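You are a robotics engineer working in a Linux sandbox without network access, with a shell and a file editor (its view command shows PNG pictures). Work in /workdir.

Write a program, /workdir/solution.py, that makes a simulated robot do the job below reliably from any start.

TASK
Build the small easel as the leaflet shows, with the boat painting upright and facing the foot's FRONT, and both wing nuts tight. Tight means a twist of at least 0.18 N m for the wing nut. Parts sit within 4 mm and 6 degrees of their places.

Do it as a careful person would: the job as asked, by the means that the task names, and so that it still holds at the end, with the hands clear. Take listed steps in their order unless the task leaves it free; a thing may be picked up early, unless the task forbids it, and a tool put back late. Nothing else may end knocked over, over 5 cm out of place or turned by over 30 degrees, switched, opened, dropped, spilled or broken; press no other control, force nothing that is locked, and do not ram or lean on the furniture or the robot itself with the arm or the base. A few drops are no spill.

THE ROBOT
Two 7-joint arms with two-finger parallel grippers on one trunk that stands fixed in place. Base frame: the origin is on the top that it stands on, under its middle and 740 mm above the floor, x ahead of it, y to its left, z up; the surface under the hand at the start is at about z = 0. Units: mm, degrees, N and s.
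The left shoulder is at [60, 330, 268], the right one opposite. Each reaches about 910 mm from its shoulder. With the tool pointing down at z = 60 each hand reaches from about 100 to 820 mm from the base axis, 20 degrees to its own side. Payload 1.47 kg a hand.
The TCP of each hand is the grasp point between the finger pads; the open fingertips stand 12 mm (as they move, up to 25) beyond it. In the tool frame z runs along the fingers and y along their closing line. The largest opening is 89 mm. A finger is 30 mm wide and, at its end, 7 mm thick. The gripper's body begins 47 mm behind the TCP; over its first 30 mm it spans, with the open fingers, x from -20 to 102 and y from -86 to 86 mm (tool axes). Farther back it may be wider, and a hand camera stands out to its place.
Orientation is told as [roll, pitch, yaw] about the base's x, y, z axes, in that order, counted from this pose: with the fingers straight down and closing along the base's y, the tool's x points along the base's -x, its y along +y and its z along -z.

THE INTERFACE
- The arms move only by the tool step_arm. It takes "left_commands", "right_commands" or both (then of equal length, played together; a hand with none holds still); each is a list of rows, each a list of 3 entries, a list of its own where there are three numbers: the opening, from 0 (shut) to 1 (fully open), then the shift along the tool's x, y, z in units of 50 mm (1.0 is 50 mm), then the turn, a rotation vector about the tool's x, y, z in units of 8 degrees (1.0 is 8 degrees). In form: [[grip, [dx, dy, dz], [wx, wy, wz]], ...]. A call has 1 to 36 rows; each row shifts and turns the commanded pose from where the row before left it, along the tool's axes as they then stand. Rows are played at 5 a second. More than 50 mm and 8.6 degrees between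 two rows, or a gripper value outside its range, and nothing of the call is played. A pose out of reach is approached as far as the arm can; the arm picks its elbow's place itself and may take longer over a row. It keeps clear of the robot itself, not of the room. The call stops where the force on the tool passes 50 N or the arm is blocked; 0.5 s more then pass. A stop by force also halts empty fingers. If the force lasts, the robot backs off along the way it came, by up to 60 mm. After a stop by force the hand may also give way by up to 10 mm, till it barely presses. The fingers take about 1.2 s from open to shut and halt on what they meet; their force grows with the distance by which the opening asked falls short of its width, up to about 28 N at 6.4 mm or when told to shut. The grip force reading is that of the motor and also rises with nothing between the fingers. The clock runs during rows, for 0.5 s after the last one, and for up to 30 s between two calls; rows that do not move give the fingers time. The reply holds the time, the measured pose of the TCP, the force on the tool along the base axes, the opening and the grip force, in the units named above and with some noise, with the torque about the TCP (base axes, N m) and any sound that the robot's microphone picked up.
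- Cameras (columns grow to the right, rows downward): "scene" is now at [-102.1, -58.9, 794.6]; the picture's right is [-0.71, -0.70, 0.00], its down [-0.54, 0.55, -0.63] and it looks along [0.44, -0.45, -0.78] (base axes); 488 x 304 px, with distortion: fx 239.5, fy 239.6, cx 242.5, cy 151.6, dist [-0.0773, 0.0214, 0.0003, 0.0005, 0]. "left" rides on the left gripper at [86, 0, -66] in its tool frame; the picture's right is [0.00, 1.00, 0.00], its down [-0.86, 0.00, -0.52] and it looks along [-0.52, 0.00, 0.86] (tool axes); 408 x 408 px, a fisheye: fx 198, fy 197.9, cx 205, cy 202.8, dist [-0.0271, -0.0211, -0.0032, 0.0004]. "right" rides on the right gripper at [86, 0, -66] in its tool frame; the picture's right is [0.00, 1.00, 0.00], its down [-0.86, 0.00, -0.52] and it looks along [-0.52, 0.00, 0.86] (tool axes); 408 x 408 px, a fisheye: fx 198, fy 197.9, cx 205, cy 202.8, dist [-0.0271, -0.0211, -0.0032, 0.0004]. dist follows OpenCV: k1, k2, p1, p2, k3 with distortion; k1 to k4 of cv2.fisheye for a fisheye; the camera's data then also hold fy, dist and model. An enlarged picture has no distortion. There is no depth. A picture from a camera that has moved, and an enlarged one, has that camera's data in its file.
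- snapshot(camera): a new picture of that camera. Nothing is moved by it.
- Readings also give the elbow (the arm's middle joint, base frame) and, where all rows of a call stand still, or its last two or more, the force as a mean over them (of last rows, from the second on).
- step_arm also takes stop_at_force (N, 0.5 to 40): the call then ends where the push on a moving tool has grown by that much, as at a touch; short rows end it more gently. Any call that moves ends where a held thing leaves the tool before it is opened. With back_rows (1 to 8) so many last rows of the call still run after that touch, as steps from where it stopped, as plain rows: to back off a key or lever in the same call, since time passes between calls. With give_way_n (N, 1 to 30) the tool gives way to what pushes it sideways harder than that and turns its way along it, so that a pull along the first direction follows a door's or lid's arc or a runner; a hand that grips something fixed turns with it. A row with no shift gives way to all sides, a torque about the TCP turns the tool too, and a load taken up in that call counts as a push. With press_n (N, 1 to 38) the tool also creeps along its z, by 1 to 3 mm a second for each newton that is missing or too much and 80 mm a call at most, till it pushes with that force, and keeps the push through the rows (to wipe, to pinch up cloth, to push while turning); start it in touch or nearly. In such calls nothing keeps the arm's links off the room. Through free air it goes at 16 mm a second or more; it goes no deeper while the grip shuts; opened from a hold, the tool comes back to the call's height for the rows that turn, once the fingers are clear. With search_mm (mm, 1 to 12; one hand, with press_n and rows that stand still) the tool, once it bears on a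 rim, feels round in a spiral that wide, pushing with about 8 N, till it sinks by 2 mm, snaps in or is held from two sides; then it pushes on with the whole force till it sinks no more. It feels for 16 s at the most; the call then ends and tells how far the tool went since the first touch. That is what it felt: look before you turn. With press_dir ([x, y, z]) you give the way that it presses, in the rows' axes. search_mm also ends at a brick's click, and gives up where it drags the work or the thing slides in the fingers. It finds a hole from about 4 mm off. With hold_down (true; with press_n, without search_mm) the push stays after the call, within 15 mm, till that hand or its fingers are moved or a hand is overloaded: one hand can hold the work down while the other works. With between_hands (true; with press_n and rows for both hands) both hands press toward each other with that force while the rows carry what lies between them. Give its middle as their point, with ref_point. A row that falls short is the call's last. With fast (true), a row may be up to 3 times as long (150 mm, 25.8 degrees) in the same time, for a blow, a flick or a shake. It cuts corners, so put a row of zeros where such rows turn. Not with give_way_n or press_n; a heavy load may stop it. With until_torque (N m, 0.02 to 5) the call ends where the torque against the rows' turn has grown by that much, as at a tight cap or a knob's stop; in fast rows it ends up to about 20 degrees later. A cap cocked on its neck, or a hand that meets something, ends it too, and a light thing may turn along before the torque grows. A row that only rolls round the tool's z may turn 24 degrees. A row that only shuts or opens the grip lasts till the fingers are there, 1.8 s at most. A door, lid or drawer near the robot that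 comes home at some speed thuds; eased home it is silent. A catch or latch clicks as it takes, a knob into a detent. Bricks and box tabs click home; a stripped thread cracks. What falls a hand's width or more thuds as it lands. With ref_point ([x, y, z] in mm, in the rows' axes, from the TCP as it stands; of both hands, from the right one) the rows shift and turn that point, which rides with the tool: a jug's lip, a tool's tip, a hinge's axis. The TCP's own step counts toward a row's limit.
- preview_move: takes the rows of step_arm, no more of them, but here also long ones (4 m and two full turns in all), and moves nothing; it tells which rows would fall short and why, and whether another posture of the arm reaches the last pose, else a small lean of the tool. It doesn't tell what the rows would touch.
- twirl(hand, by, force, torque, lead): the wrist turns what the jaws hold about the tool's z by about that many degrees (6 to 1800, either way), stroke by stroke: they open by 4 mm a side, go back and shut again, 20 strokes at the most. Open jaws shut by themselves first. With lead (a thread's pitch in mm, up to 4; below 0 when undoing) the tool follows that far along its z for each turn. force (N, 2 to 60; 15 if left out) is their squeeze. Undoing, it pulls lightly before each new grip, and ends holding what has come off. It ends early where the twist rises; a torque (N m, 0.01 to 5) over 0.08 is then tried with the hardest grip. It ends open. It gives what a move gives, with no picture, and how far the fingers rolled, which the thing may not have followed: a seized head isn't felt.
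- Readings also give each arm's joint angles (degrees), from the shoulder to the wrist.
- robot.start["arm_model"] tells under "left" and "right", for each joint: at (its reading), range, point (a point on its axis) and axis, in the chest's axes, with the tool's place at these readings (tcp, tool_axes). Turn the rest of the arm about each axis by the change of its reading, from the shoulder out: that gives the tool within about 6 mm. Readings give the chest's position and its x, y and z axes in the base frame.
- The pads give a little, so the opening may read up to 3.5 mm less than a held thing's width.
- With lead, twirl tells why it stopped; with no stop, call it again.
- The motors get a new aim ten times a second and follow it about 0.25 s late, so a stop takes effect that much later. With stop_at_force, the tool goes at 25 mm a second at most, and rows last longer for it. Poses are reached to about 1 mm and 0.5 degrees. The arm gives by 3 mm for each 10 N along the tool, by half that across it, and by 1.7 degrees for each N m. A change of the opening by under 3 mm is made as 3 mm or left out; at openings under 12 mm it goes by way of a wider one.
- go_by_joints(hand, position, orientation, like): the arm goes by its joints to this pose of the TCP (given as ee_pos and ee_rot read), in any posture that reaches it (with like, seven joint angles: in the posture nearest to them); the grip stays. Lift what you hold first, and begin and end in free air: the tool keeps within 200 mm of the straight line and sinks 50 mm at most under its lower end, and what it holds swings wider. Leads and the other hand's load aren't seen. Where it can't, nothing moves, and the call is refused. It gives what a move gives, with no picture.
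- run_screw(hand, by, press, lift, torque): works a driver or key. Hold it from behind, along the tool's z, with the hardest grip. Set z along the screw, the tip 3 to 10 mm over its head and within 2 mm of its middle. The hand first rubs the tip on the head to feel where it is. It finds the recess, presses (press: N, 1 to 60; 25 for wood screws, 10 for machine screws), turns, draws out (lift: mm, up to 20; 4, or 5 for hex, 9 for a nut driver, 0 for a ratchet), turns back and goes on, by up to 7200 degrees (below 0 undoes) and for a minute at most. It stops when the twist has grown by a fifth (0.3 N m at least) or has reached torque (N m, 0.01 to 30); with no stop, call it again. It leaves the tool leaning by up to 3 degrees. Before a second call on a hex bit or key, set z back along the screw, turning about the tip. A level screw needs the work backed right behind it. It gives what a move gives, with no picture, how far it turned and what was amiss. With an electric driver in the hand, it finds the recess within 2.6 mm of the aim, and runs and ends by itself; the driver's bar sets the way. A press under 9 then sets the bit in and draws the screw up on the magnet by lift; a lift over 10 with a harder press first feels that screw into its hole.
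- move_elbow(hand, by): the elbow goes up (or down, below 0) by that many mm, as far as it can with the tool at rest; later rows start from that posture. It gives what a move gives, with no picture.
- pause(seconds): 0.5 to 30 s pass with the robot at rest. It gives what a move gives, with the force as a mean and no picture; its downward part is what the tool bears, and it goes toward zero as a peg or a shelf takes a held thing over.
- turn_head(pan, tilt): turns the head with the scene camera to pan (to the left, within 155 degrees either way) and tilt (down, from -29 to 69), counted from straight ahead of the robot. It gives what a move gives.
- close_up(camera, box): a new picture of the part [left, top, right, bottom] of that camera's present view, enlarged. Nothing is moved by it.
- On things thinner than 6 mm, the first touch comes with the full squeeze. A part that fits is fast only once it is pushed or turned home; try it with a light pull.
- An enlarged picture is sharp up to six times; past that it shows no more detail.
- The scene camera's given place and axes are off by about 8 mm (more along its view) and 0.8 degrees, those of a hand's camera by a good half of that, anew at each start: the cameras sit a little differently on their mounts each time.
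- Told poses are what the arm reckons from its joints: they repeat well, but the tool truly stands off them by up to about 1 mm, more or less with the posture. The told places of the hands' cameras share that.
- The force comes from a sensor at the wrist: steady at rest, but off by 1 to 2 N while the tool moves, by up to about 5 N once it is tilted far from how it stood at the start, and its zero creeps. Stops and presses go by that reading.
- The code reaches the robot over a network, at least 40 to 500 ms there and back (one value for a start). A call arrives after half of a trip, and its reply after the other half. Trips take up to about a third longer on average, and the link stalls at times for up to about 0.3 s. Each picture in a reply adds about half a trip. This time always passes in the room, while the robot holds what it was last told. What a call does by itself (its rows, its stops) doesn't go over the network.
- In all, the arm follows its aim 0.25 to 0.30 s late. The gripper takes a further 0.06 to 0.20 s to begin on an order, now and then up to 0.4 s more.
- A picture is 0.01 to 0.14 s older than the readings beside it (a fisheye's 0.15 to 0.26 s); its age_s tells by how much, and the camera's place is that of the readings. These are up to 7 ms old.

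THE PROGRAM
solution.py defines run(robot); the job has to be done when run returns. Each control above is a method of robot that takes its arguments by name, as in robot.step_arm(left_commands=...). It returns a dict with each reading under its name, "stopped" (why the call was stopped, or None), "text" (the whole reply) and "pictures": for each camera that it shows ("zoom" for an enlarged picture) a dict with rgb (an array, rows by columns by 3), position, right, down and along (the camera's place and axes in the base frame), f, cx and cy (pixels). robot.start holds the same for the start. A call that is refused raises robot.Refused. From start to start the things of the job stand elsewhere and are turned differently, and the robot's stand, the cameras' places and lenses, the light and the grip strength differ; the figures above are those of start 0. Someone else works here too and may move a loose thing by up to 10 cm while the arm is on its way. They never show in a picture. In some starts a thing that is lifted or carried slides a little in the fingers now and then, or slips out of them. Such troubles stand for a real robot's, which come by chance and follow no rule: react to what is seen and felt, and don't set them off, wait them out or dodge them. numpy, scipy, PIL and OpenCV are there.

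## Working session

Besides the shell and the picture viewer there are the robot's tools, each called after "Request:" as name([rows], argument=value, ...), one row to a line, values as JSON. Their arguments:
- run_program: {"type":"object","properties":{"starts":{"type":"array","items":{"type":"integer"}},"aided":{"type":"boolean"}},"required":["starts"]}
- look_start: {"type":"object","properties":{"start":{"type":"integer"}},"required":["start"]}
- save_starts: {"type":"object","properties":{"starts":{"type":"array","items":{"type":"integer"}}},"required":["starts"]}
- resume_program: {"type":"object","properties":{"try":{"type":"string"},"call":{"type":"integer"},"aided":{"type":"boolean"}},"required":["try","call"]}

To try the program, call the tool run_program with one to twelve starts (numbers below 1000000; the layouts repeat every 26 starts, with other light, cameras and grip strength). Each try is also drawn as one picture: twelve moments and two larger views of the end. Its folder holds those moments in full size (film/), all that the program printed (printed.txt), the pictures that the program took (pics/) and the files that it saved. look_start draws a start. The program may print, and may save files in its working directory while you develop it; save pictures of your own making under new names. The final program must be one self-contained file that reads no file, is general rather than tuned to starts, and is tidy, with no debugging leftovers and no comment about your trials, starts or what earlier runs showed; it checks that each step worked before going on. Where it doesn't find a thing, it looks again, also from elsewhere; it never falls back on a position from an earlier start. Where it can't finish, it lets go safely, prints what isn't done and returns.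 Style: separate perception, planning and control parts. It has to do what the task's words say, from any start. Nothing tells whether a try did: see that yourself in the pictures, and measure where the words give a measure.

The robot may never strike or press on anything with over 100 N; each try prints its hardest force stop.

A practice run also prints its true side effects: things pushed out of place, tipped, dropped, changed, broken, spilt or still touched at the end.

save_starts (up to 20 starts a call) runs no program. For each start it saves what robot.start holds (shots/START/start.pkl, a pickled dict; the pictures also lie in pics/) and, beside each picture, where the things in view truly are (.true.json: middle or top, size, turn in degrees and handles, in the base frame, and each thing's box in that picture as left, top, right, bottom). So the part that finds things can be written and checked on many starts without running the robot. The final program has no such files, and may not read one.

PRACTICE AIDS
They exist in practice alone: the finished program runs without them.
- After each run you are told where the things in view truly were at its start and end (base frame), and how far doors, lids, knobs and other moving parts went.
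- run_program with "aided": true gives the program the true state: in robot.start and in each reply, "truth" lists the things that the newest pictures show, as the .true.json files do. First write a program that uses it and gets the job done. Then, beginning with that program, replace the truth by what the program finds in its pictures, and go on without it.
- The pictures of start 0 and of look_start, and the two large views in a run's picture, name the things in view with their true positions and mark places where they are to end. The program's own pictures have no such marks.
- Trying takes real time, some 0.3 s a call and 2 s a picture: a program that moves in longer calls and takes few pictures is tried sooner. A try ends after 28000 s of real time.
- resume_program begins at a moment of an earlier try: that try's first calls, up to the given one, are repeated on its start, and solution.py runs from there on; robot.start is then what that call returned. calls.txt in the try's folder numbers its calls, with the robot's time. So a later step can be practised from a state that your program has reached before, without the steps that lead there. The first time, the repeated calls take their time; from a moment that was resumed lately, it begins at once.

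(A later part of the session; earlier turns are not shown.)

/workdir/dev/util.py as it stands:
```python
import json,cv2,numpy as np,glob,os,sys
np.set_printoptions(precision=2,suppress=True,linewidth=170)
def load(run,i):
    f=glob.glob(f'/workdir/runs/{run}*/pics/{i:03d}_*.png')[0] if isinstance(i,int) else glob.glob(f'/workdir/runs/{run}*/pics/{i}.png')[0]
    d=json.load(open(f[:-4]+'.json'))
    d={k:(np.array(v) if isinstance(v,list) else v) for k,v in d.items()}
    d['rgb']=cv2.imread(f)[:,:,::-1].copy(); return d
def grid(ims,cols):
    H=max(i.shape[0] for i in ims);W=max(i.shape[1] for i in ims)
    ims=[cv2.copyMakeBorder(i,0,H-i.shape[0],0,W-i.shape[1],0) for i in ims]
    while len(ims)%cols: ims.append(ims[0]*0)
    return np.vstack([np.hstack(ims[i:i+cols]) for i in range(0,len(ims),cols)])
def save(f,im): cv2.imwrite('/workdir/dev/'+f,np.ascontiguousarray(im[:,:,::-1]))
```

```bash
cd /workdir/dev; sed -n 1,75p ../runs/065_start181/log.txt | cut -c1-230; ls ../runs/065_start181 | head -40; cat lib.py | head -80
```

```text
calib 7 [-2.5  -1.43  6.53  0.45 -0.06 -0.    3.28  5.21 -6.17 -0.02  0.12 -0.04] [0.4 0.9 0.4 0.5 0.9 1.  1. ] [np.float64(0.91), np.float64(0.96), np.float64(0.99), np.float64(1.0), np.float64(0.97), np.float64(0.91), np.float64
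[108] move canvas clamp False 2.56 [ 34.   1.   0. 149.  11.  16. -22.]
[115] sight#1 canvas clamp sup 1.00 n 364 [ 0.81  0.49 -0.01  0.01 -0.   -0.02]
[121] sight#2 canvas clamp sup 1.00 n 160 [-0.13 -0.18  0.17 -0.01  0.01  0.01]
[123] closed 45.9 [-0.1  0.1  0.4] [-0.07 -0.05 -0.09  0.11  0.11 -0.05]
Setback: the arm was stopped on its way: stopped (right hand): the held thing left the tool; the commanded pose is now the measured one.
[125] SETBACK the arm was stopped on its way: stopped (right hand): the held thing left the tool; the commanded pose is now the measured one stopped (right hand): the held thing left the tool; the commanded pose is now the measure
doubtful wing nut 0.11
       canvas clamp sup 0.91 merit 0.592 low 1.0 [288.  56.  20.] [0.16 0.01 0.99]
       canvas clamp sup 0.93 merit 0.588 low 1.0 [288.  56.  20.] [0.16 0.01 0.99]
       canvas clamp sup 0.72 merit 0.457 low 0.5 [288.  56.  19.] [-0.16 -0.02  0.99]
       canvas clamp sup 0.76 merit 0.449 low 0.5 [288.  56.  19.] [-0.16 -0.02  0.99]
       canvas clamp sup 0.64 merit 0.390 low 2.8 [295.  44.  22.] [0.17 0.01 0.99]
       canvas clamp sup 0.92 merit 0.588 low 0.9 [288.  56.  20.] [0.16 0.02 0.99]
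       canvas clamp sup 0.92 merit 0.587 low 0.9 [288.  56.  20.] [0.16 0.02 0.99]
       canvas clamp sup 0.76 merit 0.453 low 0.7 [288.  56.  20.] [-0.16 -0.02  0.99]
       canvas clamp sup 0.76 merit 0.455 low 0.8 [288.  56.  20.] [-0.16 -0.02  0.99]
       canvas clamp sup 0.93 merit 0.580 low 0.9 [287.  56.  20.] [0.16 0.01 0.99]
       canvas clamp sup 0.69 merit 0.556 low 0.9 [289.  56.  18.] [0.14 0.03 0.99]
       canvas clamp sup 0.76 merit 0.446 low 0.4 [288.  56.  19.] [-0.16 -0.02  0.99]
[161] fallen canvas clamp 0.75 3 (array([288.,  56.,  19.]), array([0.16, 0.01, 0.99]))
       wing nut sup 0.68 merit 0.295 low 2.7 [317. -10.  10.] [-0.    0.86 -0.51]
       wing nut sup 0.68 merit 0.257 low 2.2 [317.  -8.  11.] [ 0.  1. -0.]
       wing nut sup 0.71 merit 0.253 low 3.0 [323.  -5.  10.] [ 0.    0.86 -0.51]
       wing nut sup 0.61 merit 0.251 low 4.0 [325.  -6.  13.] [ 0.35  0.94 -0.  ]
       wing nut sup 0.66 merit 0.242 low 2.5 [324.  -5.  11.] [-0.35  0.94 -0.  ]
       wing nut sup 0.68 merit 0.237 low 3.7 [330.   1.  12.] [-0.17  0.99 -0.02]
       wing nut sup 0.67 merit 0.287 low 2.4 [316. -10.   9.] [-0.    0.86 -0.51]
       wing nut sup 0.74 merit 0.262 low 3.0 [320.  -5.  11.] [-0.09  0.98 -0.15]
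       wing nut sup 0.68 merit 0.248 low 2.2 [317.  -8.  11.] [ 0.  1. -0.]
       wing nut sup 0.68 merit 0.255 low 3.8 [323.  -5.  11.] [ 0.    0.86 -0.51]
       wing nut sup 0.67 merit 0.266 low 4.6 [325.  -6.  13.] [ 0.35  0.94 -0.  ]
       wing nut sup 0.65 merit 0.242 low 3.1 [323.  -5.  12.] [-0.35  0.94 -0.  ]
       wing nut sup 0.64 merit 0.259 low 4.0 [332.   1.  12.] [-0.2   0.98 -0.02]
[177] fallen wing nut 0.76 3 (array([317., -10.,   7.]), array([-0.  ,  0.86, -0.51]))
[177] move canvas clamp False 5.6 [ 68.  15.   0. 122. -11.  48. -48.]
[183] sight#3 canvas clamp sup 0.99 n 382 [ 0.51  0.17  0.25 -0.03 -0.02 -0.26]
[187] touch 5.6 [ 0.   0.2 -0.2]
Setback: the fingers met something over the canvas clamp.
[187] SETBACK the fingers met something over the canvas clamp stopped in row 2 (right hand): the force on the tool changed by as much as was asked; the commanded pose now lies on the row's line, as far along as the tool got [262.4
[201] move canvas clamp False 6.46 [ 68.  15.   0. 122. -11.  48. 132.]
[208] sight#4 canvas clamp sup 1.00 n 314 [ 0.47  0.44  0.15 -0.03 -0.03  0.06]
[212] touch 5.09 [-0.1 -0.1  0.9]
Setback: the fingers met something over the canvas clamp.
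[212] SETBACK the fingers met something over the canvas clamp stopped in row 2 (right hand): the force on the tool changed by as much as was asked; the commanded pose now lies on the row's line, as far along as the tool got [262.9
[227] move canvas clamp False 6.51 [ 68.  15.   0. 122. -11.  48. -48.]
[234] sight#5 canvas clamp sup 0.98 n 383 [-0.78 -0.15 -0.    0.    0.    0.02]
[238] touch 4.09 [-0.2  0.4 -0.2]
Setback: the fingers met something over the canvas clamp.
[238] SETBACK the fingers met something over the canvas clamp stopped in row 2 (right hand): the force on the tool changed by as much as was asked; the commanded pose now lies on the row's line, as far along as the tool got [262.1
[257] move canvas clamp False 6.55 [ 65.  13.   0. 124. -25.  59. -42.]
[264] sight#6 canvas clamp sup 0.99 n 285 [-0.19 -0.11  0.16 -0.   -0.01 -0.08]
[270] sight#7 canvas clamp sup 0.99 n 127 [ 0.03  0.48  0.4  -0.11 -0.09  0.01]
[272] closed 45.9 [-0.4  0.3 -0.3] [-0.33 -0.4   0.56 -0.1   0.07 -0.1 ]
    [(0.92, 0.645, [0.4, 0.4, -1.1]), (0.98, 0.856, [0.5, 0.6, -1.9]), (0.97, 0.867, [0.6, 0.6, -1.9])]
[278] SLID#8 canvas clamp sup 0.98 n 130 [ 0.53 -0.49  0.59 -0.01 -1.92  0.16]
[282] put [-1.01  1.23 -0.71  0.    0.08 -0.06] [-0.3  0.1  0.6]
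[287] sight#9 canvas clamp sup 1.00 n 259 [ 0.78 -1.65  1.96 -1.32 -3.26 -0.06]
Setback: the arm has no way to fit the back rail.
[287] SETBACK the arm has no way to fit the back rail None [185.  188.2  65.1] 53.5
Setback: the arm has no way to fit the back rail.
[300] SETBACK the arm has no way to fit the back rail None [197.2 -21.2 382.7] 88.4
doubtful wing nut 0.38
       wing nut sup 0.60 merit 0.323 low 2.9 [280. 130.  16.] [-0.71  0.43  0.56]
       wing nut sup 0.61 merit 0.332 low -0.1 [281. 137.   8.] [-0.  1. -0.]
       wing nut sup 0.66 merit 0.395 low 1.5 [280. 134.  10.] [-0.2   0.98 -0.05]
       wing nut sup 0.61 merit 0.336 low 2.6 [280. 130.  16.] [-0.72  0.41  0.57]
       wing nut sup 0.68 merit 0.304 low 0.9 [287. 134.  18.] [-0.88  0.47  0.05]
[327] fallen wing nut 0.18 2 (array([280., 134.,   8.]), array([-0.2 ,  0.98, -0.05]))
[327] move canvas clamp False 0.44 [ 73.  22.   0. 113.  -5.  45.  97.]
[332] sight#10 canvas clamp sup 0.98 n 358 [ 0.23 -0.55 -0.09 -0.03 -0.06 -0.14]
[338] sight#11 canvas clamp sup 0.99 n 180 [-0.07  0.4   0.32 -0.05 -0.09 -0.02]
[340] closed 45.9 [-0.6  0.5  0.2] [-0.35  0.04  0.39 -0.05 -0.28 -0.12]
    [(0.97, 0.589, [-0.9, 1.5, -0.6]), (0.99, 0.868, [-0.9, 2.7, -0.1]), (0.99, 0.871, [-0.9, 2.6, -0.3])]
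[345] SLID#12 canvas clamp sup 0.99 n 96 [-0.85  0.19  2.71  0.03 -0.13  0.01]
calls.txt
ck.pkl
film
film.png
k0161_fallen.pkl
k0177_fallen.pkl
k0327_fallen.pkl
k0795_fallen.pkl
k0812_inspect.pkl
log.txt
n001_sight.jpg
n001_sight.pkl
n002_sight.jpg
n002_sight.pkl
n003_sight.jpg
n003_sight.pkl
n004_sight.jpg
n004_sight.pkl
n005_sight.jpg
n005_sight.pkl
n006_sight.jpg
n006_sight.pkl
n007_sight.jpg
n007_sight.pkl
n008_SLID.jpg
n008_SLID.pkl
n009_sight.jpg
n009_sight.pkl
n010_sight.jpg
n010_sight.pkl
n011_sight.jpg
n011_sight.pkl
n012_SLID.jpg
n012_SLID.pkl
n013_sight.jpg
n013_sight.pkl
n014_sight.jpg
n014_sight.pkl
n015_sight.jpg
n015_sight.pkl
import glob as _g
for _f in sorted(_g.glob('/workdir/dev/src/*.py')): exec(compile(open(_f).read(),_f,'exec'))
exec(open('/workdir/dev/aid.py').read())
print=builtins.print; out=lambda *a,**k:builtins.print(*a,**k)
from util import *
import pickle,time
from layouts import truth
def dump(run,n):
    d=pickle.load(open(_g.glob(f'/workdir/runs/{run}*/n{n:03d}_*.pkl')[0],'rb')); d['kind']=KINDS[d['kind']]
    d['views']=[View(p,m,[(hand_shape(round(d['opening'])),T)]) for p,m,T in d['views']]; return d
def start(s): return pickle.load(open(f'/workdir/shots/{s}/start.pkl','rb'))
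def worst(pl,tools,bulk,without):
    b=bulk.at(tools); out=[]
    for t in pl.scene:
        if t in without: continue
        g=b.gaps(t.kind.shape.boxes.at(t.pose,t.doubt)); out.append((round(g.min(),1),t.kind.name,int(g.argmin()%len(bulk.radii))))
    for o,n in((pl.trunk,'trunk'),(TABLE,'table')): g=b.gaps(o); out.append((round(g.min(),1),n,int(g.argmin()%len(bulk.radii))))
    return [(float(a),b,c) for a,b,c in sorted(out)[:2]]
def planner(scene,s=0):
    ch=Chain(start(s),'right'); pl=Planner(ch,trunk_boxes(ch,Chain(start(s),'left')),scene); pl.extend_ground(); return pl
def setup(s):
    scene=Scene(things_of(truth(s)))
    for t in scene: t.doubt=5 if t.kind is LEAFLET else 1
    return scene,planner(scene,s)
def whypick(pl,th,grasps,n=8):
    ob=pl.obstacles([th]); k=0
    for g in sorted(grasps,key=lambda g:g.cost):
        tool=th.pose@g.tool
        if tool[2,2]>-.4: continue
        p=pl.picking(tool,ob,g.width); Q,ok=pl.chain.postures(tool)
        print('  pick %.1f'%g.cost,g.tool[:3,3].round(),'lean %.0f'%np.degrees(np.arcsin(tool[2,0])),p and round(p[2],1),worst(pl,line(raised(tool,55),tool),hand_boxes(g.width+6),[th]),Q[0,0].round(),ok[0,0],pl.arm_room(Q[0,:1],ob).round())
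        k+=1
        if k>=n: break
def upto(s,n):
    scene,pl=setup(s); foot=scene.foot
    for kind in LEAFLET_STEPS[:n]:
        th=max(scene.loose(kind),key=lambda t:t.pose[2,2]); th.place=scene.free_places(kind)[0]; th.pose=foot.pose@th.place
    return scene,pl
def topview(scene,extra=(),k=.45,title=''):
    im=np.full((int(950*k),int(1300*k),3),255,np.uint8); P=lambda p:np.c_[(330-p[:,1])*k,(900-p[:,0])*k].astype(np.int32)
    for r in(300,500,700): cv2.circle(im,tuple(P(np.array([[60,-330]]))[0].tolist()),int(r*k),(220,220,220))
    for t in scene:
        for s in t.kind.shape.solids: cv2.polylines(im,[cv2.convexHull(P(apply(t.pose,s)))],True,(0,0,0),1,cv2.LINE_AA)
    for b,c in extra:
        for F,h in zip(b.frames,b.halves): cv2.polylines(im,[cv2.convexHull(P(apply(F,box_corners(np.c_[-h,h]))))],True,c,1,cv2.LINE_AA)
    cv2.putText(im,title,(5,20),0,.6,(0,0,0)); return im
def ck(run,call=1e9):
    f=open(_g.glob(f'/workdir/runs/{run}*/ck.pkl')[0],'rb'); best=None
    while f.peek(1):
        c,d=pickle.load(f)
        if c<=call: best=d
    scene=Scene(Thing(KINDS[k],T,dd,None if p is None else KINDS[k].places[p]) for k,T,dd,p in best['things'])
    return scene,planner(scene),best
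def surveys(): return sorted(_g.glob('/workdir/runs/04[12]_*/survey.pkl'),key=lambda f:int(f.split('start')[1].split('/')[0])%26)
def survey(f,calibrated=False):
    d=pickle.load(open(f,'rb')); m=d['mount'] if calibrated else None
    V=lambda l:[View(p,m,[(hand_shape(89),T)]) for p,T in l]
    d['start']=int(f.split('start')[1].split('/')[0])
    d['inner']=V(d['inner'][-4:]); d['outer']=V(d['outer']); d['close']=[(KINDS[k],T,V(l)) for k,T,l in d['close']]
    d['things']=[Thing(KINDS[k],T) for k,T in d['things']]
    return d
def kept(run,call=None):
    fs=sorted(_g.glob(f'/workdir/runs/{run}*/k*_inspect.pkl')); f=fs[-1] if call is None else [f for f in fs if int(os.path.basename(f)[1:5])<=call][-1]
    d=pickle.load(open(f,'rb')); scene,pl,c=ck(run,d['call'])
    return scene,[View(p,m,[(hand_shape(round(d['opening'])),T)]) for p,m,T in d['views']]
```

```bash
cd /workdir/dev; sed -n 76,400p ../runs/065_start181/log.txt | grep -v 'sup .* merit\|^    \[\|stroke\|tighten\|socket\|sight#\|hold#' | cut -c1-200 | head -90
```

```text
[349] put [-0.8  -0.04 -0.08  0.07 -0.03 -0.11] [-0.3  0.6 -0.1]
[354] plan back rail 0.0 0.17 38 [ 51.   9.   0. 132.  -0.  39.  11.] [ 14.   5.   0. 138.   0.  37.  63.]
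[367] closed 15.8 [-0.6  0.2  0. ] [-0.42 -0.58 -0.33  0.2   0.18 -0.21]
[385] dip 1 0 0.29
[390] down [-0.32  0.28  0.21 -0.15 -0.05 -0.07] [-0.6  0.5  0.1] [-0.08 -0.1   0.03]
[391] SLID#18 back rail sup 0.98 n 51 [-0.06 -0.23  1.15 -0.03  1.32 -0.17]
[396] confirm True 0.55
[396] plan upright 1 2.63 42 [ -14.   30.    0.  109.   69.   45. -121.] [ 30.  44.   0.  65.  -8. 115. -11.]
resync 1.04 0.2
[412] closed 20.1 [-0.2  0.1 -0.3] [ 0.48  0.2   0.26 -0.03 -0.21 -0.27]
[430] down [-0.21 -0.44 20.86 -0.13  0.15  0.06] [-0.7  0.5 -0.4] [-0.08 -0.08  0.09]
[437] down [ 0.19 -0.47  0.16 -0.16 -0.05  0.1 ] [-0.8  0.2  0.7] [-0.11 -0.01  0.05]
[443] confirm True 1.91
[443] plan upright 0 3.16 42 [  -7.   11.    0.  134.   70.   29. -113.] [  0.  -3.   0. 144. 102.  33.  50.]
[458] closed 20.1 [ 0.   0.1 -0.3] [-0.06  0.02 -0.46 -0.04  0.03 -0.09]
[476] down [ 0.2   0.84 -0.41  0.06  0.21 -0.2 ] [-0.1  0.3  0.2] [ 0.05 -0.05  0.02]
[482] confirm True 1.56
[482] plan ledge 0.0 2.33 76 [ -9.  68.   0.  35.  -0.  77. -34.] [ 16.   3.   0. 103.  -0.  74.  65.]
[498] closed 54.1 [-0.3  0.7 -0.3] [ 0.66 -0.06  0.17 -0.03  0.14  0.26]
[513] SLID#37 ledge sup 0.88 n 453 [ 0.33 -0.57  3.    0.03  1.48  0.01]
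[519] down [ 1.05 -0.14 -0.97 -0.13  0.18  0.22] [-0.3  0.3  0.2] [-0.05  0.01  0.01]
[525] confirm True 0.5
[525] plan painting 1.0 2.03 38 [ 36. -35.   0. 155.  10.  64.  64.] [ 15.  13.   0. 103.  10.  69.  60.]
[540] closed 15.8 [-0.2  0.3  0. ] [-0.26  0.15 -0.13 -0.04  0.01  0.17]
[556] SLID#43 painting sup 0.93 n 85 [-0.07 -0.32  5.01  0.01  0.06 -0.05]
[561] down [-0.27 -0.66 -1.83 -0.01  0.06  0.16] [ 0.1  0.1 -0.3] [-0.06 -0.08  0.02]
[567] confirm True 0.72
[567] plan canvas clamp 0.0 0.31 68 [ 74.  17.   0. 120.  -0.  42. -26.] [ 18.   1.   0. 105.   0.  74.  67.]
[582] closed 45.9 [0. 0. 0.] [-0.56 -0.1  -0.46  0.01  0.05 -0.14]
[600] down [-0.46 -0.68 -0.71 -0.11  0.2  -0.13] [-0.4  0.1  3.1] [-0.05 -0.03  0.02]
[608] confirm True 0.67
[608] plan head rail 1.0 2.22 38 [ 43.  14.   0. 125.  -0.  40.  -1.] [ 15.   1.   0. 105.   0.  74.  64.]
[622] closed 24.1 [ 0.3  0.5 -0.4] [-0.13  0.2  -0.1  -0.   -0.07  0.  ]
[640] down [ 0.45  1.46 -0.92  0.19 -0.05  0.09] [-0.3  0.   4.4] [0.03 0.11 0.02]
[648] confirm True 1.12
[648] plan wing nut 0.0 0.66 26 [ 62.   2.   0. 139.  -0.  38.  21.] [ 25.  -5.   0. 110.   0.  75. -86.]
[662] closed 4.0 [ 0.   0.3 -0.4] [-0.34 -0.03 -0.36 -0.09  0.01 -0.22]
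[679] down [-0.23 -0.54  1.43 -0.04  0.24 -0.04] [-0.2  0.9 -0.2] [0.14 0.04 0.02]
[760] confirm True 1.58
Setback: the arm has no way to fit the wing nut.
[760] SETBACK the arm has no way to fit the wing nut None [ 468.2 -137.   282.1] 45.9
doubtful wing nut 0.54
[795] fallen wing nut 0.73 3 (array([284., 136.,   8.]), array([ 0.35,  0.94, -0.  ]))
final upright 6 0.79 516 [-0.3  1.5 -0.2  0.2  0.  -0.1] False
final ledge 6 0.9 1824 [ 0.2  0.2 -0.4 -0.  -0.  -0. ] False
final upright 6 0.85 475 [ 0.1 -0.1 -0.5  0.1 -0.  -0.6] False
final head rail 6 0.93 991 [ 0.8  0.1 -0.4  0.   0.   0.1] False
final back rail 6 0.87 576 [ 0.4 -0.1  0.1 -0.1  0.  -0.1] False
final painting 6 0.93 570 [-0.8  0.3  0.4  0.  -0.  -0. ] False
final wing nut 6 0.88 930 [ -0.   -0.4  -5.9  -0.    0.  128.4] False
final canvas clamp 6 0.92 1053 [ 0.1  0.3 -0.5  0.   0.  -0.9] False
[812] move wing nut False 3.02 [  65.   20.    0.  117.   -0.   43. -120.]
[828] closed 15.8 [-0.7  0.3  4.4] [ 0.37  1.08 -3.18 -0.19 -0.   -0.86]
Setback: the wing nut is not between the fingers.
[828] SETBACK the wing nut is not between the fingers None [278.2 137.9  28.7] 15.8
Not done: the wing nut is not fitted; the dipper cup is not fitted; the dipper cup is not fitted.
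```

View /workdir/runs/065_start181/film.png

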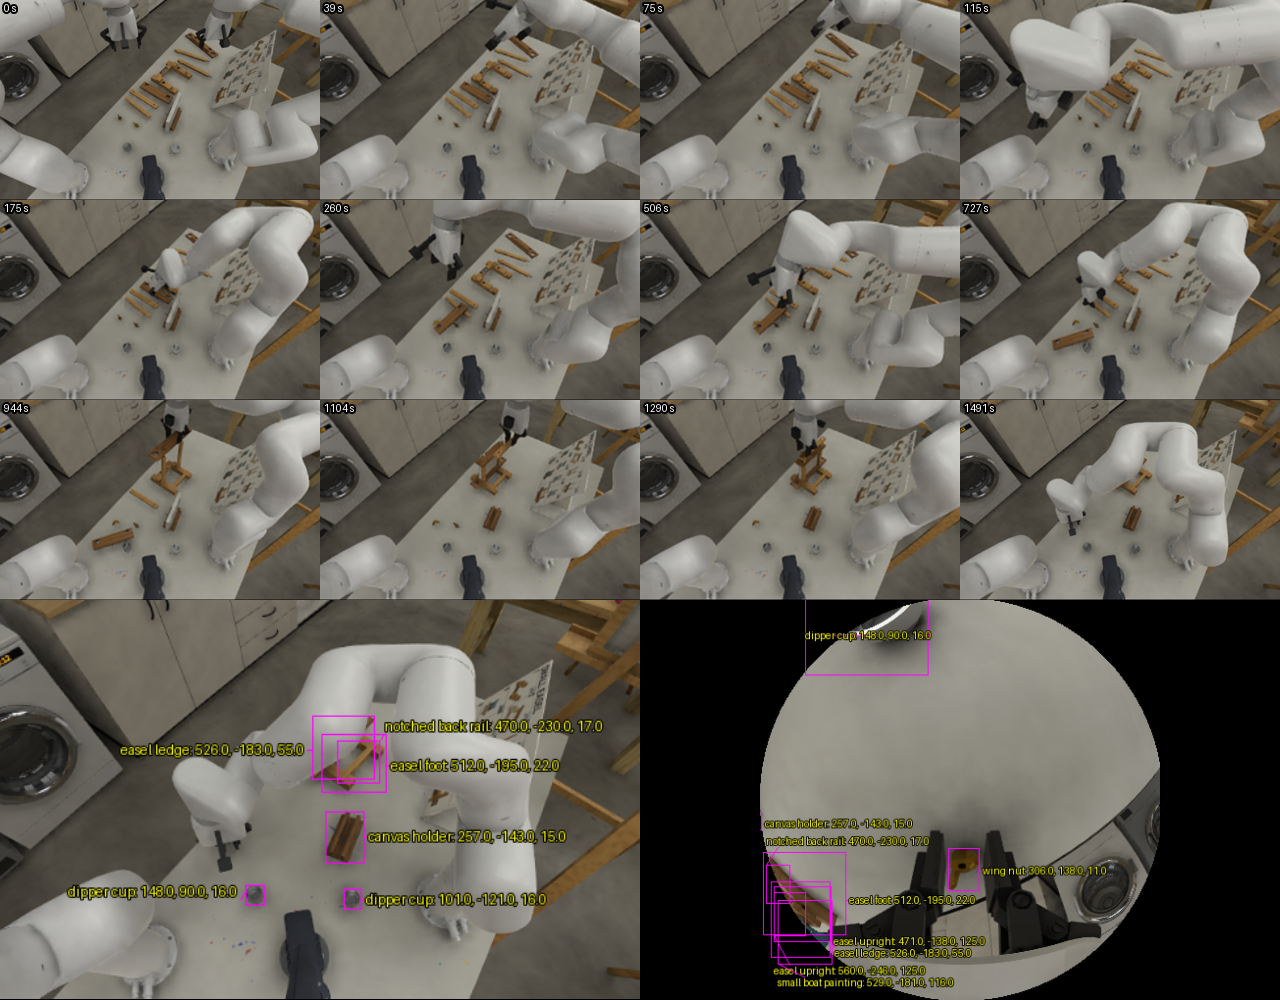

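View /workdir/runs/065_start181/n003_sight.jpg

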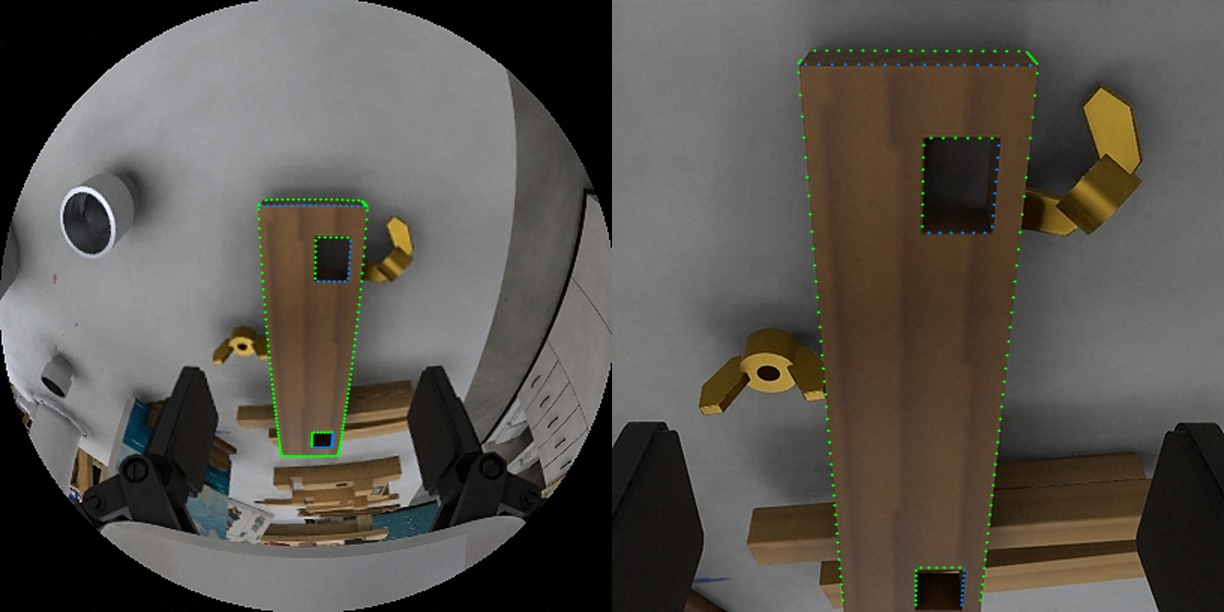

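```bash
cd /workdir/dev; tail -32 ../runs/065_start181/log.txt | cut -c1-200; ls ../runs/065_start181 | tail -14; grep -n "def make_nut" -A62 src/c_catalogue.py
```

```text
[760] SETBACK the arm has no way to fit the wing nut None [ 468.2 -137.   282.1] 45.9
doubtful wing nut 0.54
       wing nut sup 0.98 merit 0.609 low 0.5 [284. 136.   9.] [ 0.35  0.94 -0.  ]
       wing nut sup 0.97 merit 0.608 low 0.4 [284. 136.   9.] [ 0.35  0.94 -0.  ]
       wing nut sup 0.92 merit 0.580 low 0.4 [284. 136.   9.] [ 0.35  0.94 -0.  ]
       wing nut sup 0.77 merit 0.480 low 0.6 [284. 136.   9.] [ 0.35  0.94 -0.  ]
       wing nut sup 0.83 merit 0.471 low 0.7 [284. 136.   9.] [ 0.35  0.94 -0.  ]
       wing nut sup 0.70 merit 0.402 low -0.3 [284. 136.   8.] [ 0.15  0.99 -0.07]
       wing nut sup 0.62 merit 0.360 low 0.6 [284. 136.   9.] [-0.35  0.94  0.  ]
       wing nut sup 0.98 merit 0.610 low 0.4 [284. 136.   9.] [ 0.35  0.94 -0.  ]
       wing nut sup 0.97 merit 0.611 low 0.4 [284. 136.   9.] [ 0.35  0.94 -0.  ]
       wing nut sup 0.96 merit 0.610 low 0.4 [284. 136.   9.] [ 0.35  0.94 -0.  ]
       wing nut sup 0.95 merit 0.612 low 0.5 [284. 136.   9.] [ 0.35  0.94 -0.  ]
       wing nut sup 0.96 merit 0.612 low 0.4 [284. 136.   9.] [ 0.35  0.94 -0.  ]
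       wing nut sup 0.94 merit 0.596 low 0.4 [284. 136.   9.] [ 0.35  0.94 -0.  ]
       wing nut sup 0.63 merit 0.369 low 0.6 [284. 136.   9.] [-0.35  0.94 -0.  ]
[795] fallen wing nut 0.73 3 (array([284., 136.,   8.]), array([ 0.35,  0.94, -0.  ]))
final upright 6 0.79 516 [-0.3  1.5 -0.2  0.2  0.  -0.1] False
final ledge 6 0.9 1824 [ 0.2  0.2 -0.4 -0.  -0.  -0. ] False
final upright 6 0.85 475 [ 0.1 -0.1 -0.5  0.1 -0.  -0.6] False
final head rail 6 0.93 991 [ 0.8  0.1 -0.4  0.   0.   0.1] False
final back rail 6 0.87 576 [ 0.4 -0.1  0.1 -0.1  0.  -0.1] False
final painting 6 0.93 570 [-0.8  0.3  0.4  0.  -0.  -0. ] False
final wing nut 6 0.88 930 [ -0.   -0.4  -5.9  -0.    0.  128.4] False
final canvas clamp 6 0.92 1053 [ 0.1  0.3 -0.5  0.   0.  -0.9] False
[812] move wing nut False 3.02 [  65.   20.    0.  117.   -0.   43. -120.]
[820] sight#66 wing nut sup 1.00 n 350 [ 0.4   0.63 -0.04 -0.   -0.   -0.51]
[826] sight#67 wing nut sup 1.00 n 198 [ 0.64  0.17 -0.07  0.01  0.01 -0.97]
[828] closed 15.8 [-0.7  0.3  4.4] [ 0.37  1.08 -3.18 -0.19 -0.   -0.86]
Setback: the wing nut is not between the fingers.
[828] SETBACK the wing nut is not between the fingers None [278.2 137.9  28.7] 15.8
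Not done: the wing nut is not fitted; the dipper cup is not fitted; the dipper cup is not fitted.
n062_socket.pkl
n063_hold.jpg
n063_hold.pkl
n064_hold.jpg
n064_hold.pkl
n065_sight.jpg
n065_sight.pkl
n066_sight.jpg
n066_sight.pkl
n067_sight.jpg
n067_sight.pkl
pics
printed.txt
solution.py
228:def make_nut():
229-    shape = Shape(1.2).add_cylinder(8.5, 0, 10).add_circle(3.1, 10, 1, -1).add_circle(3.1, 0, -1, -1)
230-    wing = [(6.5, 10.2), (8, 3), (12, 3.1), (18.9, 13.3), (18.3, 21), (12.2, 21)]
231-    for side in (1, -1):
232-        shape.add_hull([(side * x, y, z) for x, z in wing for y in (-2, 2)])
233-    rests = [np.eye(4), ON_FACE, ON_FACE @ turn(Z, 20.5), ON_FACE @ turn(Z, -20.5), turn(X, 120.6)]
234-    nut = Kind('wing nut', shape, rests, HALF_TURN, [shift(x, UPRIGHT_Y, 238.5) for x in (-SPAN, SPAN)],
235-               pinches([(0, 0, 11.7)], Y, 4, (0,), (0,)), travel=6)
236-    for lying in (nut.resting(0, 0, 0, rest) for rest in range(1, len(rests))):
237-        by_the_tips = pinches([(0, apply(lying, 17 * Z)[1], 1.5)], X, 37.3, (0,), (0,))
238-        nut.carries += [replace(grasp, tool=inverse(lying) @ grasp.tool) for grasp in by_the_tips]
239-    return nut
240-
241-
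242-def make_cup():
243-    shape = Shape(warm=False).add_cylinder(18.5, 14, 32).add_circle(16, 32, 1, -1)
244-    shape.add_cylinder(15, 1.3, 14, rims=()).add_cylinder(13.8, 0, 1.3, rims=(-1,))
245-    rounds = [turn(Z, angle) for angle in range(0, 360, 20)]
246-
247-    def all_round(z, leans, depths):
248-        return sum((pinches([(0, 0, z)], apply(T, Y), 37, leans, depths) for T in rounds[:9]), [])
249-
250-    return Kind('dipper cup', shape, [shift(), ON_FACE, UPSIDE_DOWN], rounds, [shift(x, -21, 42) for x in (-113, 113)],
251-                all_round(24, (-30, -40, -20, 30, 40, 55), (2, -2)),
252-                all_round(24, (0,), (10,)) + all_round(17.5, (135, -135), (2,)), travel=14)
253-
254-
255-def holder_shape(loaded):
256-    cheeks = [box(-60, 60, 9.5, 20, 7, 29), box(-60, 60, -20, -9.5, 7, 29)]
257-    shape = Shape().add_blocks([box(-60, 60, -30, 30, 0, 7)] + cheeks)
258-    shape.warm = False
259-    return shape.add_blocks([box(-80, 80, -8, 8, IN_HOLDER, IN_HOLDER + 120)]) if loaded else shape
260-
261-
262-BOARD = shift(0, -96.5, 2) @ turn(X, -30)
263-LEAFLET_LINES = {286: [(-197, -11)], 250: [], 213: [(-195, -115), (-93, -12), (33, 67), (128, 176)], 178: [],
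264-                 125: [(-169, -133), (-69, -31), (33, 67), (133, 167)], 93: [], 36: [(-171, -132), (-52, 0), (70, 180)]}
265-
266-
267-def make_leaflet():
268-    shape = Shape(warm=False).add_solid(box_corners(box(-210, 210, 0, 110, 0, 160)), BOARD)
269-    shape.add_solid(box_corners(box(-210, 210, 0, 45, 160, 305)), BOARD)
270-    return Kind('leaflet', shape.add_solid(box_corners(box(-210, 210, 0, 97, 0, 100))))
271-
272-
273-RAIL, UPRIGHT, LEDGE = rollable(make_rail()), rollable(make_upright()), rollable(make_ledge())
274-CLAMP, HEAD_RAIL = rollable(make_clamp()), rollable(make_head_rail())
275-FOOT, PAINTING, NUT, CUP, LEAFLET = make_foot(), make_painting(), make_nut(), make_cup(), make_leaflet()
276-HOLDER, LOADED_HOLDER = Kind('holder', holder_shape(False), twins=HALF_TURN), holder_shape(True)
277-LEAFLET_STEPS = [RAIL, UPRIGHT, UPRIGHT, LEDGE, PAINTING, CLAMP, HEAD_RAIL, NUT, NUT, CUP, CUP]
278-INVENTORY = [LEAFLET, FOOT, HOLDER] + LEAFLET_STEPS
279-WOODEN = (FOOT, LEDGE, CLAMP, UPRIGHT, HEAD_RAIL, RAIL)
280-ROUGH = 10.0    # the doubt, in mm, about a thing that has only been glimpsed
281-
282-
283-@dataclass(eq=False)
284-class Thing:
285-    """A thing as last seen; `doubt` is how many mm its pose may be off, `place` where it was built in."""
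286-
287-    kind: Kind
288-    pose: np.ndarray
289-    doubt: float = 1.0
290-    place: np.ndarray = None
```

```bash
cd /workdir/dev; cat src/e_search.py
```

```text
# ======================================================================================
# Perception, part 2: finding the things on the table
# ======================================================================================

def disc(radius):
    return cv2.getStructuringElement(cv2.MORPH_ELLIPSE, (2 * radius + 1, 2 * radius + 1))


def footprint(solids, size):
    """The cells of a map that the solids, given in cells, cover as seen from above."""
    covered = np.zeros(size, np.uint8)
    for solid in solids:
        cv2.fillConvexPoly(covered, cv2.convexHull(np.int32(solid[:, 1::-1].round())), 1)
    return covered


def silhouettes(view, things):
    """The pixels of a view that the things cover."""
    covered = np.zeros(view.size[::-1], np.uint8)
    for corners in (apply(thing.pose, solid) for thing in things for solid in thing.kind.shape.solids):
        pixels = view.project((corners[:, None] + corners).reshape(-1, 3) / 2)
        cv2.fillConvexPoly(covered, cv2.convexHull(np.int32(pixels.round())), 1)
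    return cv2.dilate(covered, disc(1))


def light_cue(tone):
    return tone[..., 0]


def ink_cue(tone):
    """How much darker than the paper round it a pixel is."""
    light = light_cue(tone)
    return np.clip((cv2.morphologyEx(light, cv2.MORPH_CLOSE, np.ones((31, 31), np.uint8)) - light - 0.1) / 0.4, 0, 1)


def grey_edge_cue(tone):
    """How much the lightness changes at a pixel that is away from all colour."""
    spread = cv2.morphologyEx(light_cue(tone), cv2.MORPH_GRADIENT, np.ones((3, 3), np.uint8))
    return np.clip((spread - 0.06) / 0.16, 0, 1) * (1 - cv2.dilate(warmth(tone), np.ones((5, 5), np.uint8)))


@dataclass
class Pattern:
    """Points, in levels of equal height, where a cue should be strong (weight above 0) or absent (below 0)."""

    cue: callable
    points: np.ndarray
    weights: np.ndarray

    @classmethod
    def of(cls, cue, present, absent):
        return cls(cue, np.vstack([present, absent]),
                   np.r_[np.full(len(present), 1 / len(present)), np.full(len(absent), -1 / len(absent))])


@functools.lru_cache(maxsize=None)
def pattern(kind, rest):
    """How a thing that lies in this way shows on the table map: by its outline or, the leaflet, by its drawings."""
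    if kind is LEAFLET:
        points = np.array([(x, 0, z) for x in range(-200, 201, 3) for z in LEAFLET_LINES])
        inked = np.array([any(left <= x <= right for left, right in LEAFLET_LINES[z]) for x, _, z in points])
        return Pattern.of(ink_cue, apply(BOARD, points[inked]), apply(BOARD, points[~inked]))
    covered = footprint([apply(kind.resting(170, 170, 0, rest), solid) for solid in kind.shape.solids], (340, 340))
    away = cv2.distanceTransform(1 - covered, cv2.DIST_L2, 3)
    cue, height, near, far = (grey_edge_cue, 24, 12, 26) if kind is CUP else (warmth, 12, 4, 11)
    present, absent = (np.c_[np.argwhere(cells) - 170, np.full(cells.sum(), height)]
                       for cells in (covered > 0, (away > near) & (away < far)))
    return Pattern.of(cue, present, absent)


@dataclass(eq=False)
class Guess:
    """Where a thing may lie, and how well the table map bears that out."""

    kind: Kind
    rest: int
    x: float
    y: float
    yaw: float
    score: float
    height: float = 0.0

    def thing(self, turned=0.0):
        if self.kind is LEAFLET:
            return Thing(LEAFLET, shift(self.x, self.y) @ turn(Z, self.yaw), ROUGH)
        resting = self.kind.resting(self.x, self.y, self.yaw + turned, self.rest)
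        return Thing(self.kind, shift(z=self.height) @ resting, ROUGH)

    def boxes(self):
        return self.kind.shape.boxes.at(self.thing().pose)

    def overlaps(self, boxes):
        return self.boxes.gaps(boxes).min() < -6


class TableMap:
    """What several views show of a part of the table, laid out as if seen from straight above."""

    CELL = 3.0

    def __init__(self, views, area, screens=(), known=()):
        self.views, self.screens = views, screens
        xs, ys = (np.arange(*span, self.CELL) for span in area[:2])
        self.grid = np.stack(np.meshgrid(xs, ys, 0.0, indexing='ij'), -1)[:, :, 0]
        self.cues, self.layers = {}, {}
        self.unexplained = [np.float32(1 - silhouettes(view, known)) for view in views]

    def layer(self, cue, height):
        """A cue's mean over the views on a level plane, but for what the known things explain.

        Steep views count most, and screened ones not at all.
        """
        if cue not in self.cues:
            self.cues[cue] = [cue(tones(view.smooth)) for view in self.views]
        if (cue, height) not in self.layers:
            points = self.grid + Z * height
            few = points[::4, ::4]
            total, weights = np.zeros((2, *points.shape[:2]))
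            for view, picture, unexplained in zip(self.views, self.cues[cue], self.unexplained):
                pixels = view.project(points).astype(np.float32)
                weight = view.clear(few.reshape(-1, 3), self.screens).reshape(few.shape[:2])
                steepness = unit(view.camera[:3, 3] - few)[..., 2]
                weight = cv2.erode(weight.astype(np.float32), np.ones((5, 5))) * steepness ** 4
                weight = cv2.resize(weight, points.shape[1::-1]) * view.within(pixels)
                share = 1 if cue is light_cue else cv2.remap(unexplained, pixels, None, cv2.INTER_LINEAR)
                total += weight * share * cv2.remap(picture, pixels, None, cv2.INTER_LINEAR)
                weights += weight * (0.15 + 0.85 * share)
            self.layers[cue, height] = (total / (weights + 1e-4)).astype(np.float32)
        return self.layers[cue, height]

    def table(self):
        """The cells within the outline of the largest light patch, the table's top, and those well inside it."""
        light = self.layer(light_cue, 0)
        patches = np.uint8(light > np.percentile(light, 93) - 0.27)
        patches = cv2.morphologyEx(patches, cv2.MORPH_OPEN, np.ones((5, 5), np.uint8))
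        _, labels, sizes, _ = cv2.connectedComponentsWithStats(patches)
        top = np.uint8(labels == 1 + sizes[1:, cv2.CC_STAT_AREA].argmax())
        outline = cv2.dilate(cv2.fillConvexPoly(0 * top, cv2.convexHull(cv2.findNonZero(top)), 1), disc(4))
        return outline, cv2.erode(cv2.dilate(top, disc(20)), disc(24)) | cv2.erode(outline, disc(30))

    def matches(self, marks, yaw, lift):
        """How well the pattern, turned by this angle and lifted by so much, fits at each cell."""
        points = apply(turn(Z, yaw), marks.points)
        cells = np.round(points[:, :2] / self.CELL).astype(int)
        half = np.abs(cells).max(0)
        score = 0
        for height in np.unique(marks.points[:, 2]):
            level = marks.points[:, 2] == height
            kernel = np.zeros(2 * half + 1, np.float32)
            np.add.at(kernel, tuple((cells[level] + half).T), marks.weights[level])
            layer = self.layer(marks.cue, height + lift)
            score = score + cv2.filter2D(layer, -1, kernel, borderType=cv2.BORDER_CONSTANT)
        return score

    def guesses(self, kind, least, turns=None, lifts=(0,)):
        """Where a thing of this kind may lie, the likeliest first."""
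        size = np.ptp(kind.shape.corners, axis=0).max()
        outline, inland = self.table
        plausible = outline if size > 150 else outline * (0.4 + 0.6 * inland)
        found = []
        for rest in range(len(kind.rests) if kind is NUT else 1):
            yaws = np.arange(0, 360 / kind.likeness(rest), np.clip(900 / size, 4, 30)) if turns is None else turns
            scores = np.max([[self.matches(pattern(kind, rest), yaw, lift) for yaw in yaws] for lift in lifts], 0)
            best = scores.max(0) * plausible
            for i, j in np.argwhere((best > least) & (best == cv2.dilate(best, disc(5)))):
                found.append(Guess(kind, rest, *self.grid[i, j, :2], yaws[scores[:, i, j].argmax()], best[i, j]))
        return sorted(found, key=lambda guess: -guess.score)


def measure(thing, views, scene, spread, yaw_spread=None):
    """Fit a thing that stands on something level; `spread` is how far off it may be."""
    size = np.linalg.norm(np.ptp(thing.kind.shape.corners, axis=0))
    shapes = [thing.kind.shape] + [LOADED_HOLDER] * (thing.kind is HOLDER and not scene.of_kind(PAINTING))
    rise = 0.6 * spread if thing.doubt >= ROUGH else 0.5
    spreads = [spread, spread, rise, 0.15, 0.15, yaw_spread or 100 * spread / size]
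    fits = [fit_shape(shape, thing.pose, views, spreads, pose(thing.middle), scene.around(thing)) for shape in shapes]
    return max(fits, key=lambda fit: fit.support)


def locate(thing, views, scene, spread):
    """Measure a thing. A long loose part's sides would also fit if it had been pushed along, so that is tried too."""
    fit = measure(thing, views, scene, spread)
    if not (thing.kind is PAINTING or thing.kind.ends and thing.place is None and fit.support < 0.96):
        return fit
    axes = np.roll(fit.pose[:3, :3], -np.ptp(thing.kind.shape.corners, axis=0).argmax(), 1)
    pivot, others = pose(apply(fit.pose, thing.kind.shape.middle), axes), scene.around(thing)
    pushed = [fit_shape(thing.kind.shape, pose(axes[:, 0] * way) @ fit.pose, views,
                        [14, 1.5, 1.5, 0.5, 1, 1], pivot, others)
              for way in (0, -30, 30, -60, 60)]
    best = max(pushed, key=lambda fit: fit.support)
    better = best.support > fit.support + 0.04 and best.points > 0.7 * fit.points
    return best if better and apart(best.pose, fit.pose)[0] > 3 else fit


def picture_faces_front(T, views, scene):
    """Whether the painting's blue side is the one that this pose takes for its front; None if neither is in sight."""
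    blues = []
    for side in (-1, 1):
        points = apply(T, list(itertools.product(range(-60, 61, 15), [side * 8.5], range(30, 101, 10))))
        blue = [0.0]
        for view in views:
            pixels = view.project(points)
            seen = view.within(pixels) & (unit(view.camera[:3, 3] - points) @ T[:3, 1] * side > 0.2)
            seen[seen] = view.clear(points[seen], [pair for pair in scene.around() if pair[0] is not PAINTING.shape])
            if seen.sum() > 20:
                blue.append(np.mean(tones(view.sample(pixels[seen]))[:, 1] < -0.25))
        blues.append(max(blue))
    return bool(blues[0] > blues[1]) if abs(blues[0] - blues[1]) > 0.3 else None


def seen_in_place(part, views, scene, least):
    """The pose in which the views show a part in its place on the easel, or None if they do not."""
    kind, seat = part.kind, scene.foot.pose @ part.place
    guesses, spread, slack = [seat], [1.5, 1.5, 1.5, 0.7, 0.7, 1], 0
    if kind is PAINTING:
        guesses = [seat @ shift(x=x) for x in (0, -8, 8, -16, 16)]
    if kind is NUT:
        guesses = [shift(z=-THREAD / 2) @ seat @ turn(Z, yaw) for yaw in range(0, 180, 30)]
        spread, slack = [1.5, 1.5, 2.5, 0.3, 0.3, 15], THREAD / 2
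    fits = [fit_shape(kind.shape, guess, views, spread, others=scene.around(part)) for guess in guesses]
    fit = max(fits, key=lambda fit: fit.support * fit.merit * fit.points)
    off = np.abs(apply(fit.pose, kind.shape.middle) - apply(guesses[0], kind.shape.middle)) - slack * Z
    backward = kind is PAINTING and picture_faces_front(fit.pose, views, scene) is False
    print('final', kind.name, len(views), round(fit.support, 2), fit.points, pose_twist(inverse(seat) @ fit.pose).round(1), backward)  # DEV
    return fit.pose if fit.support > least and off.max() < 4 and not backward else None


def leaflet_near(thing, views):
    """The leaflet's pose, measured anew round this one; None if the views do not bear it out."""
    x, y, yaw = *thing.pose[:2, 3], bearing(thing.pose[:3, 0])
    table = TableMap(views, box(x - 300, x + 300, y - 300, y + 300, 0, 0))
    found = table.guesses(LEAFLET, 0.42, yaw + np.arange(-6, 7))
    return found[0].thing().pose if found else None


def recognise(rivals, views, scene):
    """Of the guesses for one spot, the thing that close views from above bear out best; or None."""
    best, highest = None, 0
    if rivals[0].kind is NUT:
        rivals = [replace(rivals[0], rest=rest) for rest in range(len(NUT.rests))]
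    for guess in rivals:
        for turned in range(0, 360, 45 if guess.kind is NUT else 180):
            thing = guess.thing(turned)
            fit = measure(thing, views, scene, 8, 18 if guess.kind is NUT else None)
            merit = fit.merit + 0.5 * guess.score - 0.08 * (guess.rest > 0)
            merit += 0.25 * np.log1p(fit.points) * (guess.kind in WOODEN)
            if fit.support > guess.kind.least_support and merit > highest:
                best, highest = replace(thing, pose=fit.pose), merit
    print('   recognise', [(g.kind.name, g.rest, round(float(g.score), 2)) for g in rivals][:3], '-> none') if best is None else None  # DEV
    return best


def draped(thing, scene):
    """The pose in which a thing would come to lie if it sank straight down onto the table and the low things there."""
    offsets = apply(thing.pose, thing.kind.shape.edges[::3, :3]) - thing.middle
    columns = (offsets + thing.middle) * [1, 1, 0] + np.arange(1, 60, 2)[:, None, None] * Z
    covered = np.zeros(columns.size // 3, bool)
    for other in scene:
        if other.middle[2] < 60 and np.linalg.norm(other.middle - thing.middle) < 280:
            back = inverse(other.pose)
            covered |= other.kind.shape.hides(apply(back, columns.reshape(-1, 3)), apply(back, thing.middle + 1e5 * Z))
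    heights = 2 * covered.reshape(len(columns), -1).sum(0) - offsets[:, 2]
    plane = np.c_[np.ones(len(offsets)), offsets[:, :2]]
    z, a, b = linprog([1, 0, 0], -plane, -heights, bounds=[(0, None), (-1, 1), (-1, 1)]).x
    return shift(*thing.middle[:2], z) @ turn(np.degrees(np.arctan([b, -a, 0]))) @ pose(-thing.middle) @ thing.pose


def fallen_poses(guess, scene):
    """The poses to try for a thing that may have fallen: each rest and turn, on the table and on what lies there."""
    kind = guess.kind
    step, offsets = (45, [0]) if kind in (NUT, CUP) else (180, [0, -15, 15, -30, 30])
    for rest, offset in itertools.product(range(len(kind.rests)), offsets):
        for turned in range(0, 360 // kind.likeness(rest), step):
            thing = replace(guess, rest=rest).thing(turned)
            thing.pose = pose(apply(turn(Z, guess.yaw), offset * X)) @ thing.pose
            on_others = draped(thing, scene)
            if np.abs(apply(on_others - thing.pose, kind.shape.corners)).max() > 4:
                yield on_others
            if abs(offset) < 20:
                yield thing.pose


def recognise_fallen(rivals, views, scene):
    """The same for a thing that may lie any way up or askew, from views of several sides."""
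    others = sum((thing.kind.shape.boxes.at(thing.pose) for thing in scene), Boxes.of([]))
    best, highest = None, 0
    for kind, guess in {guess.kind: guess for guess in reversed(rivals)}.items():
        def fitted(T):
            spread = [5, 5, 2, 6, 6, 18] if kind in (NUT, CUP) else [8, 5, 3, 8, 2, 3]
            pivot = pose(apply(T, kind.shape.middle)) @ turn(Z, guess.yaw)
            return fit_shape(kind.shape, T, views, spread, pivot, scene.around())

        def rests_on_something(fit):
            lowest = kind.lowest(kind.level(fit.pose))
            return -3 < lowest < 3 or (lowest > 0 and kind.shape.boxes.at(fit.pose).gaps(others).min() < 3)

        fits = sorted(map(fitted, fallen_poses(guess, scene)), key=lambda fit: -fit.merit)
        fits = fits[:3] + list(filter(rests_on_something, fits[3:]))[:4]
        for fit in filter(rests_on_something, fits + [fitted(fit.pose) for fit in fits]):
            found = kind.level(fit.pose)
            lowest = kind.lowest(found)
            merit = fit.merit + 0.03 * (abs(found[2, :3] @ kind.rests[0][2, :3] - 1) < 1e-6)
            print('      ', kind.name, 'sup %.2f merit %.3f low %.1f' % (fit.support, fit.merit, lowest), apply(found, kind.shape.middle).round(), found[2, :3].round(2)) if fit.support > 0.6 else None  # DEV
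            if fit.support > 0.6 and merit > highest:
                best, highest = Thing(kind, shift(z=-lowest * (lowest < 3)) @ found, 1.5), merit
    return best
```

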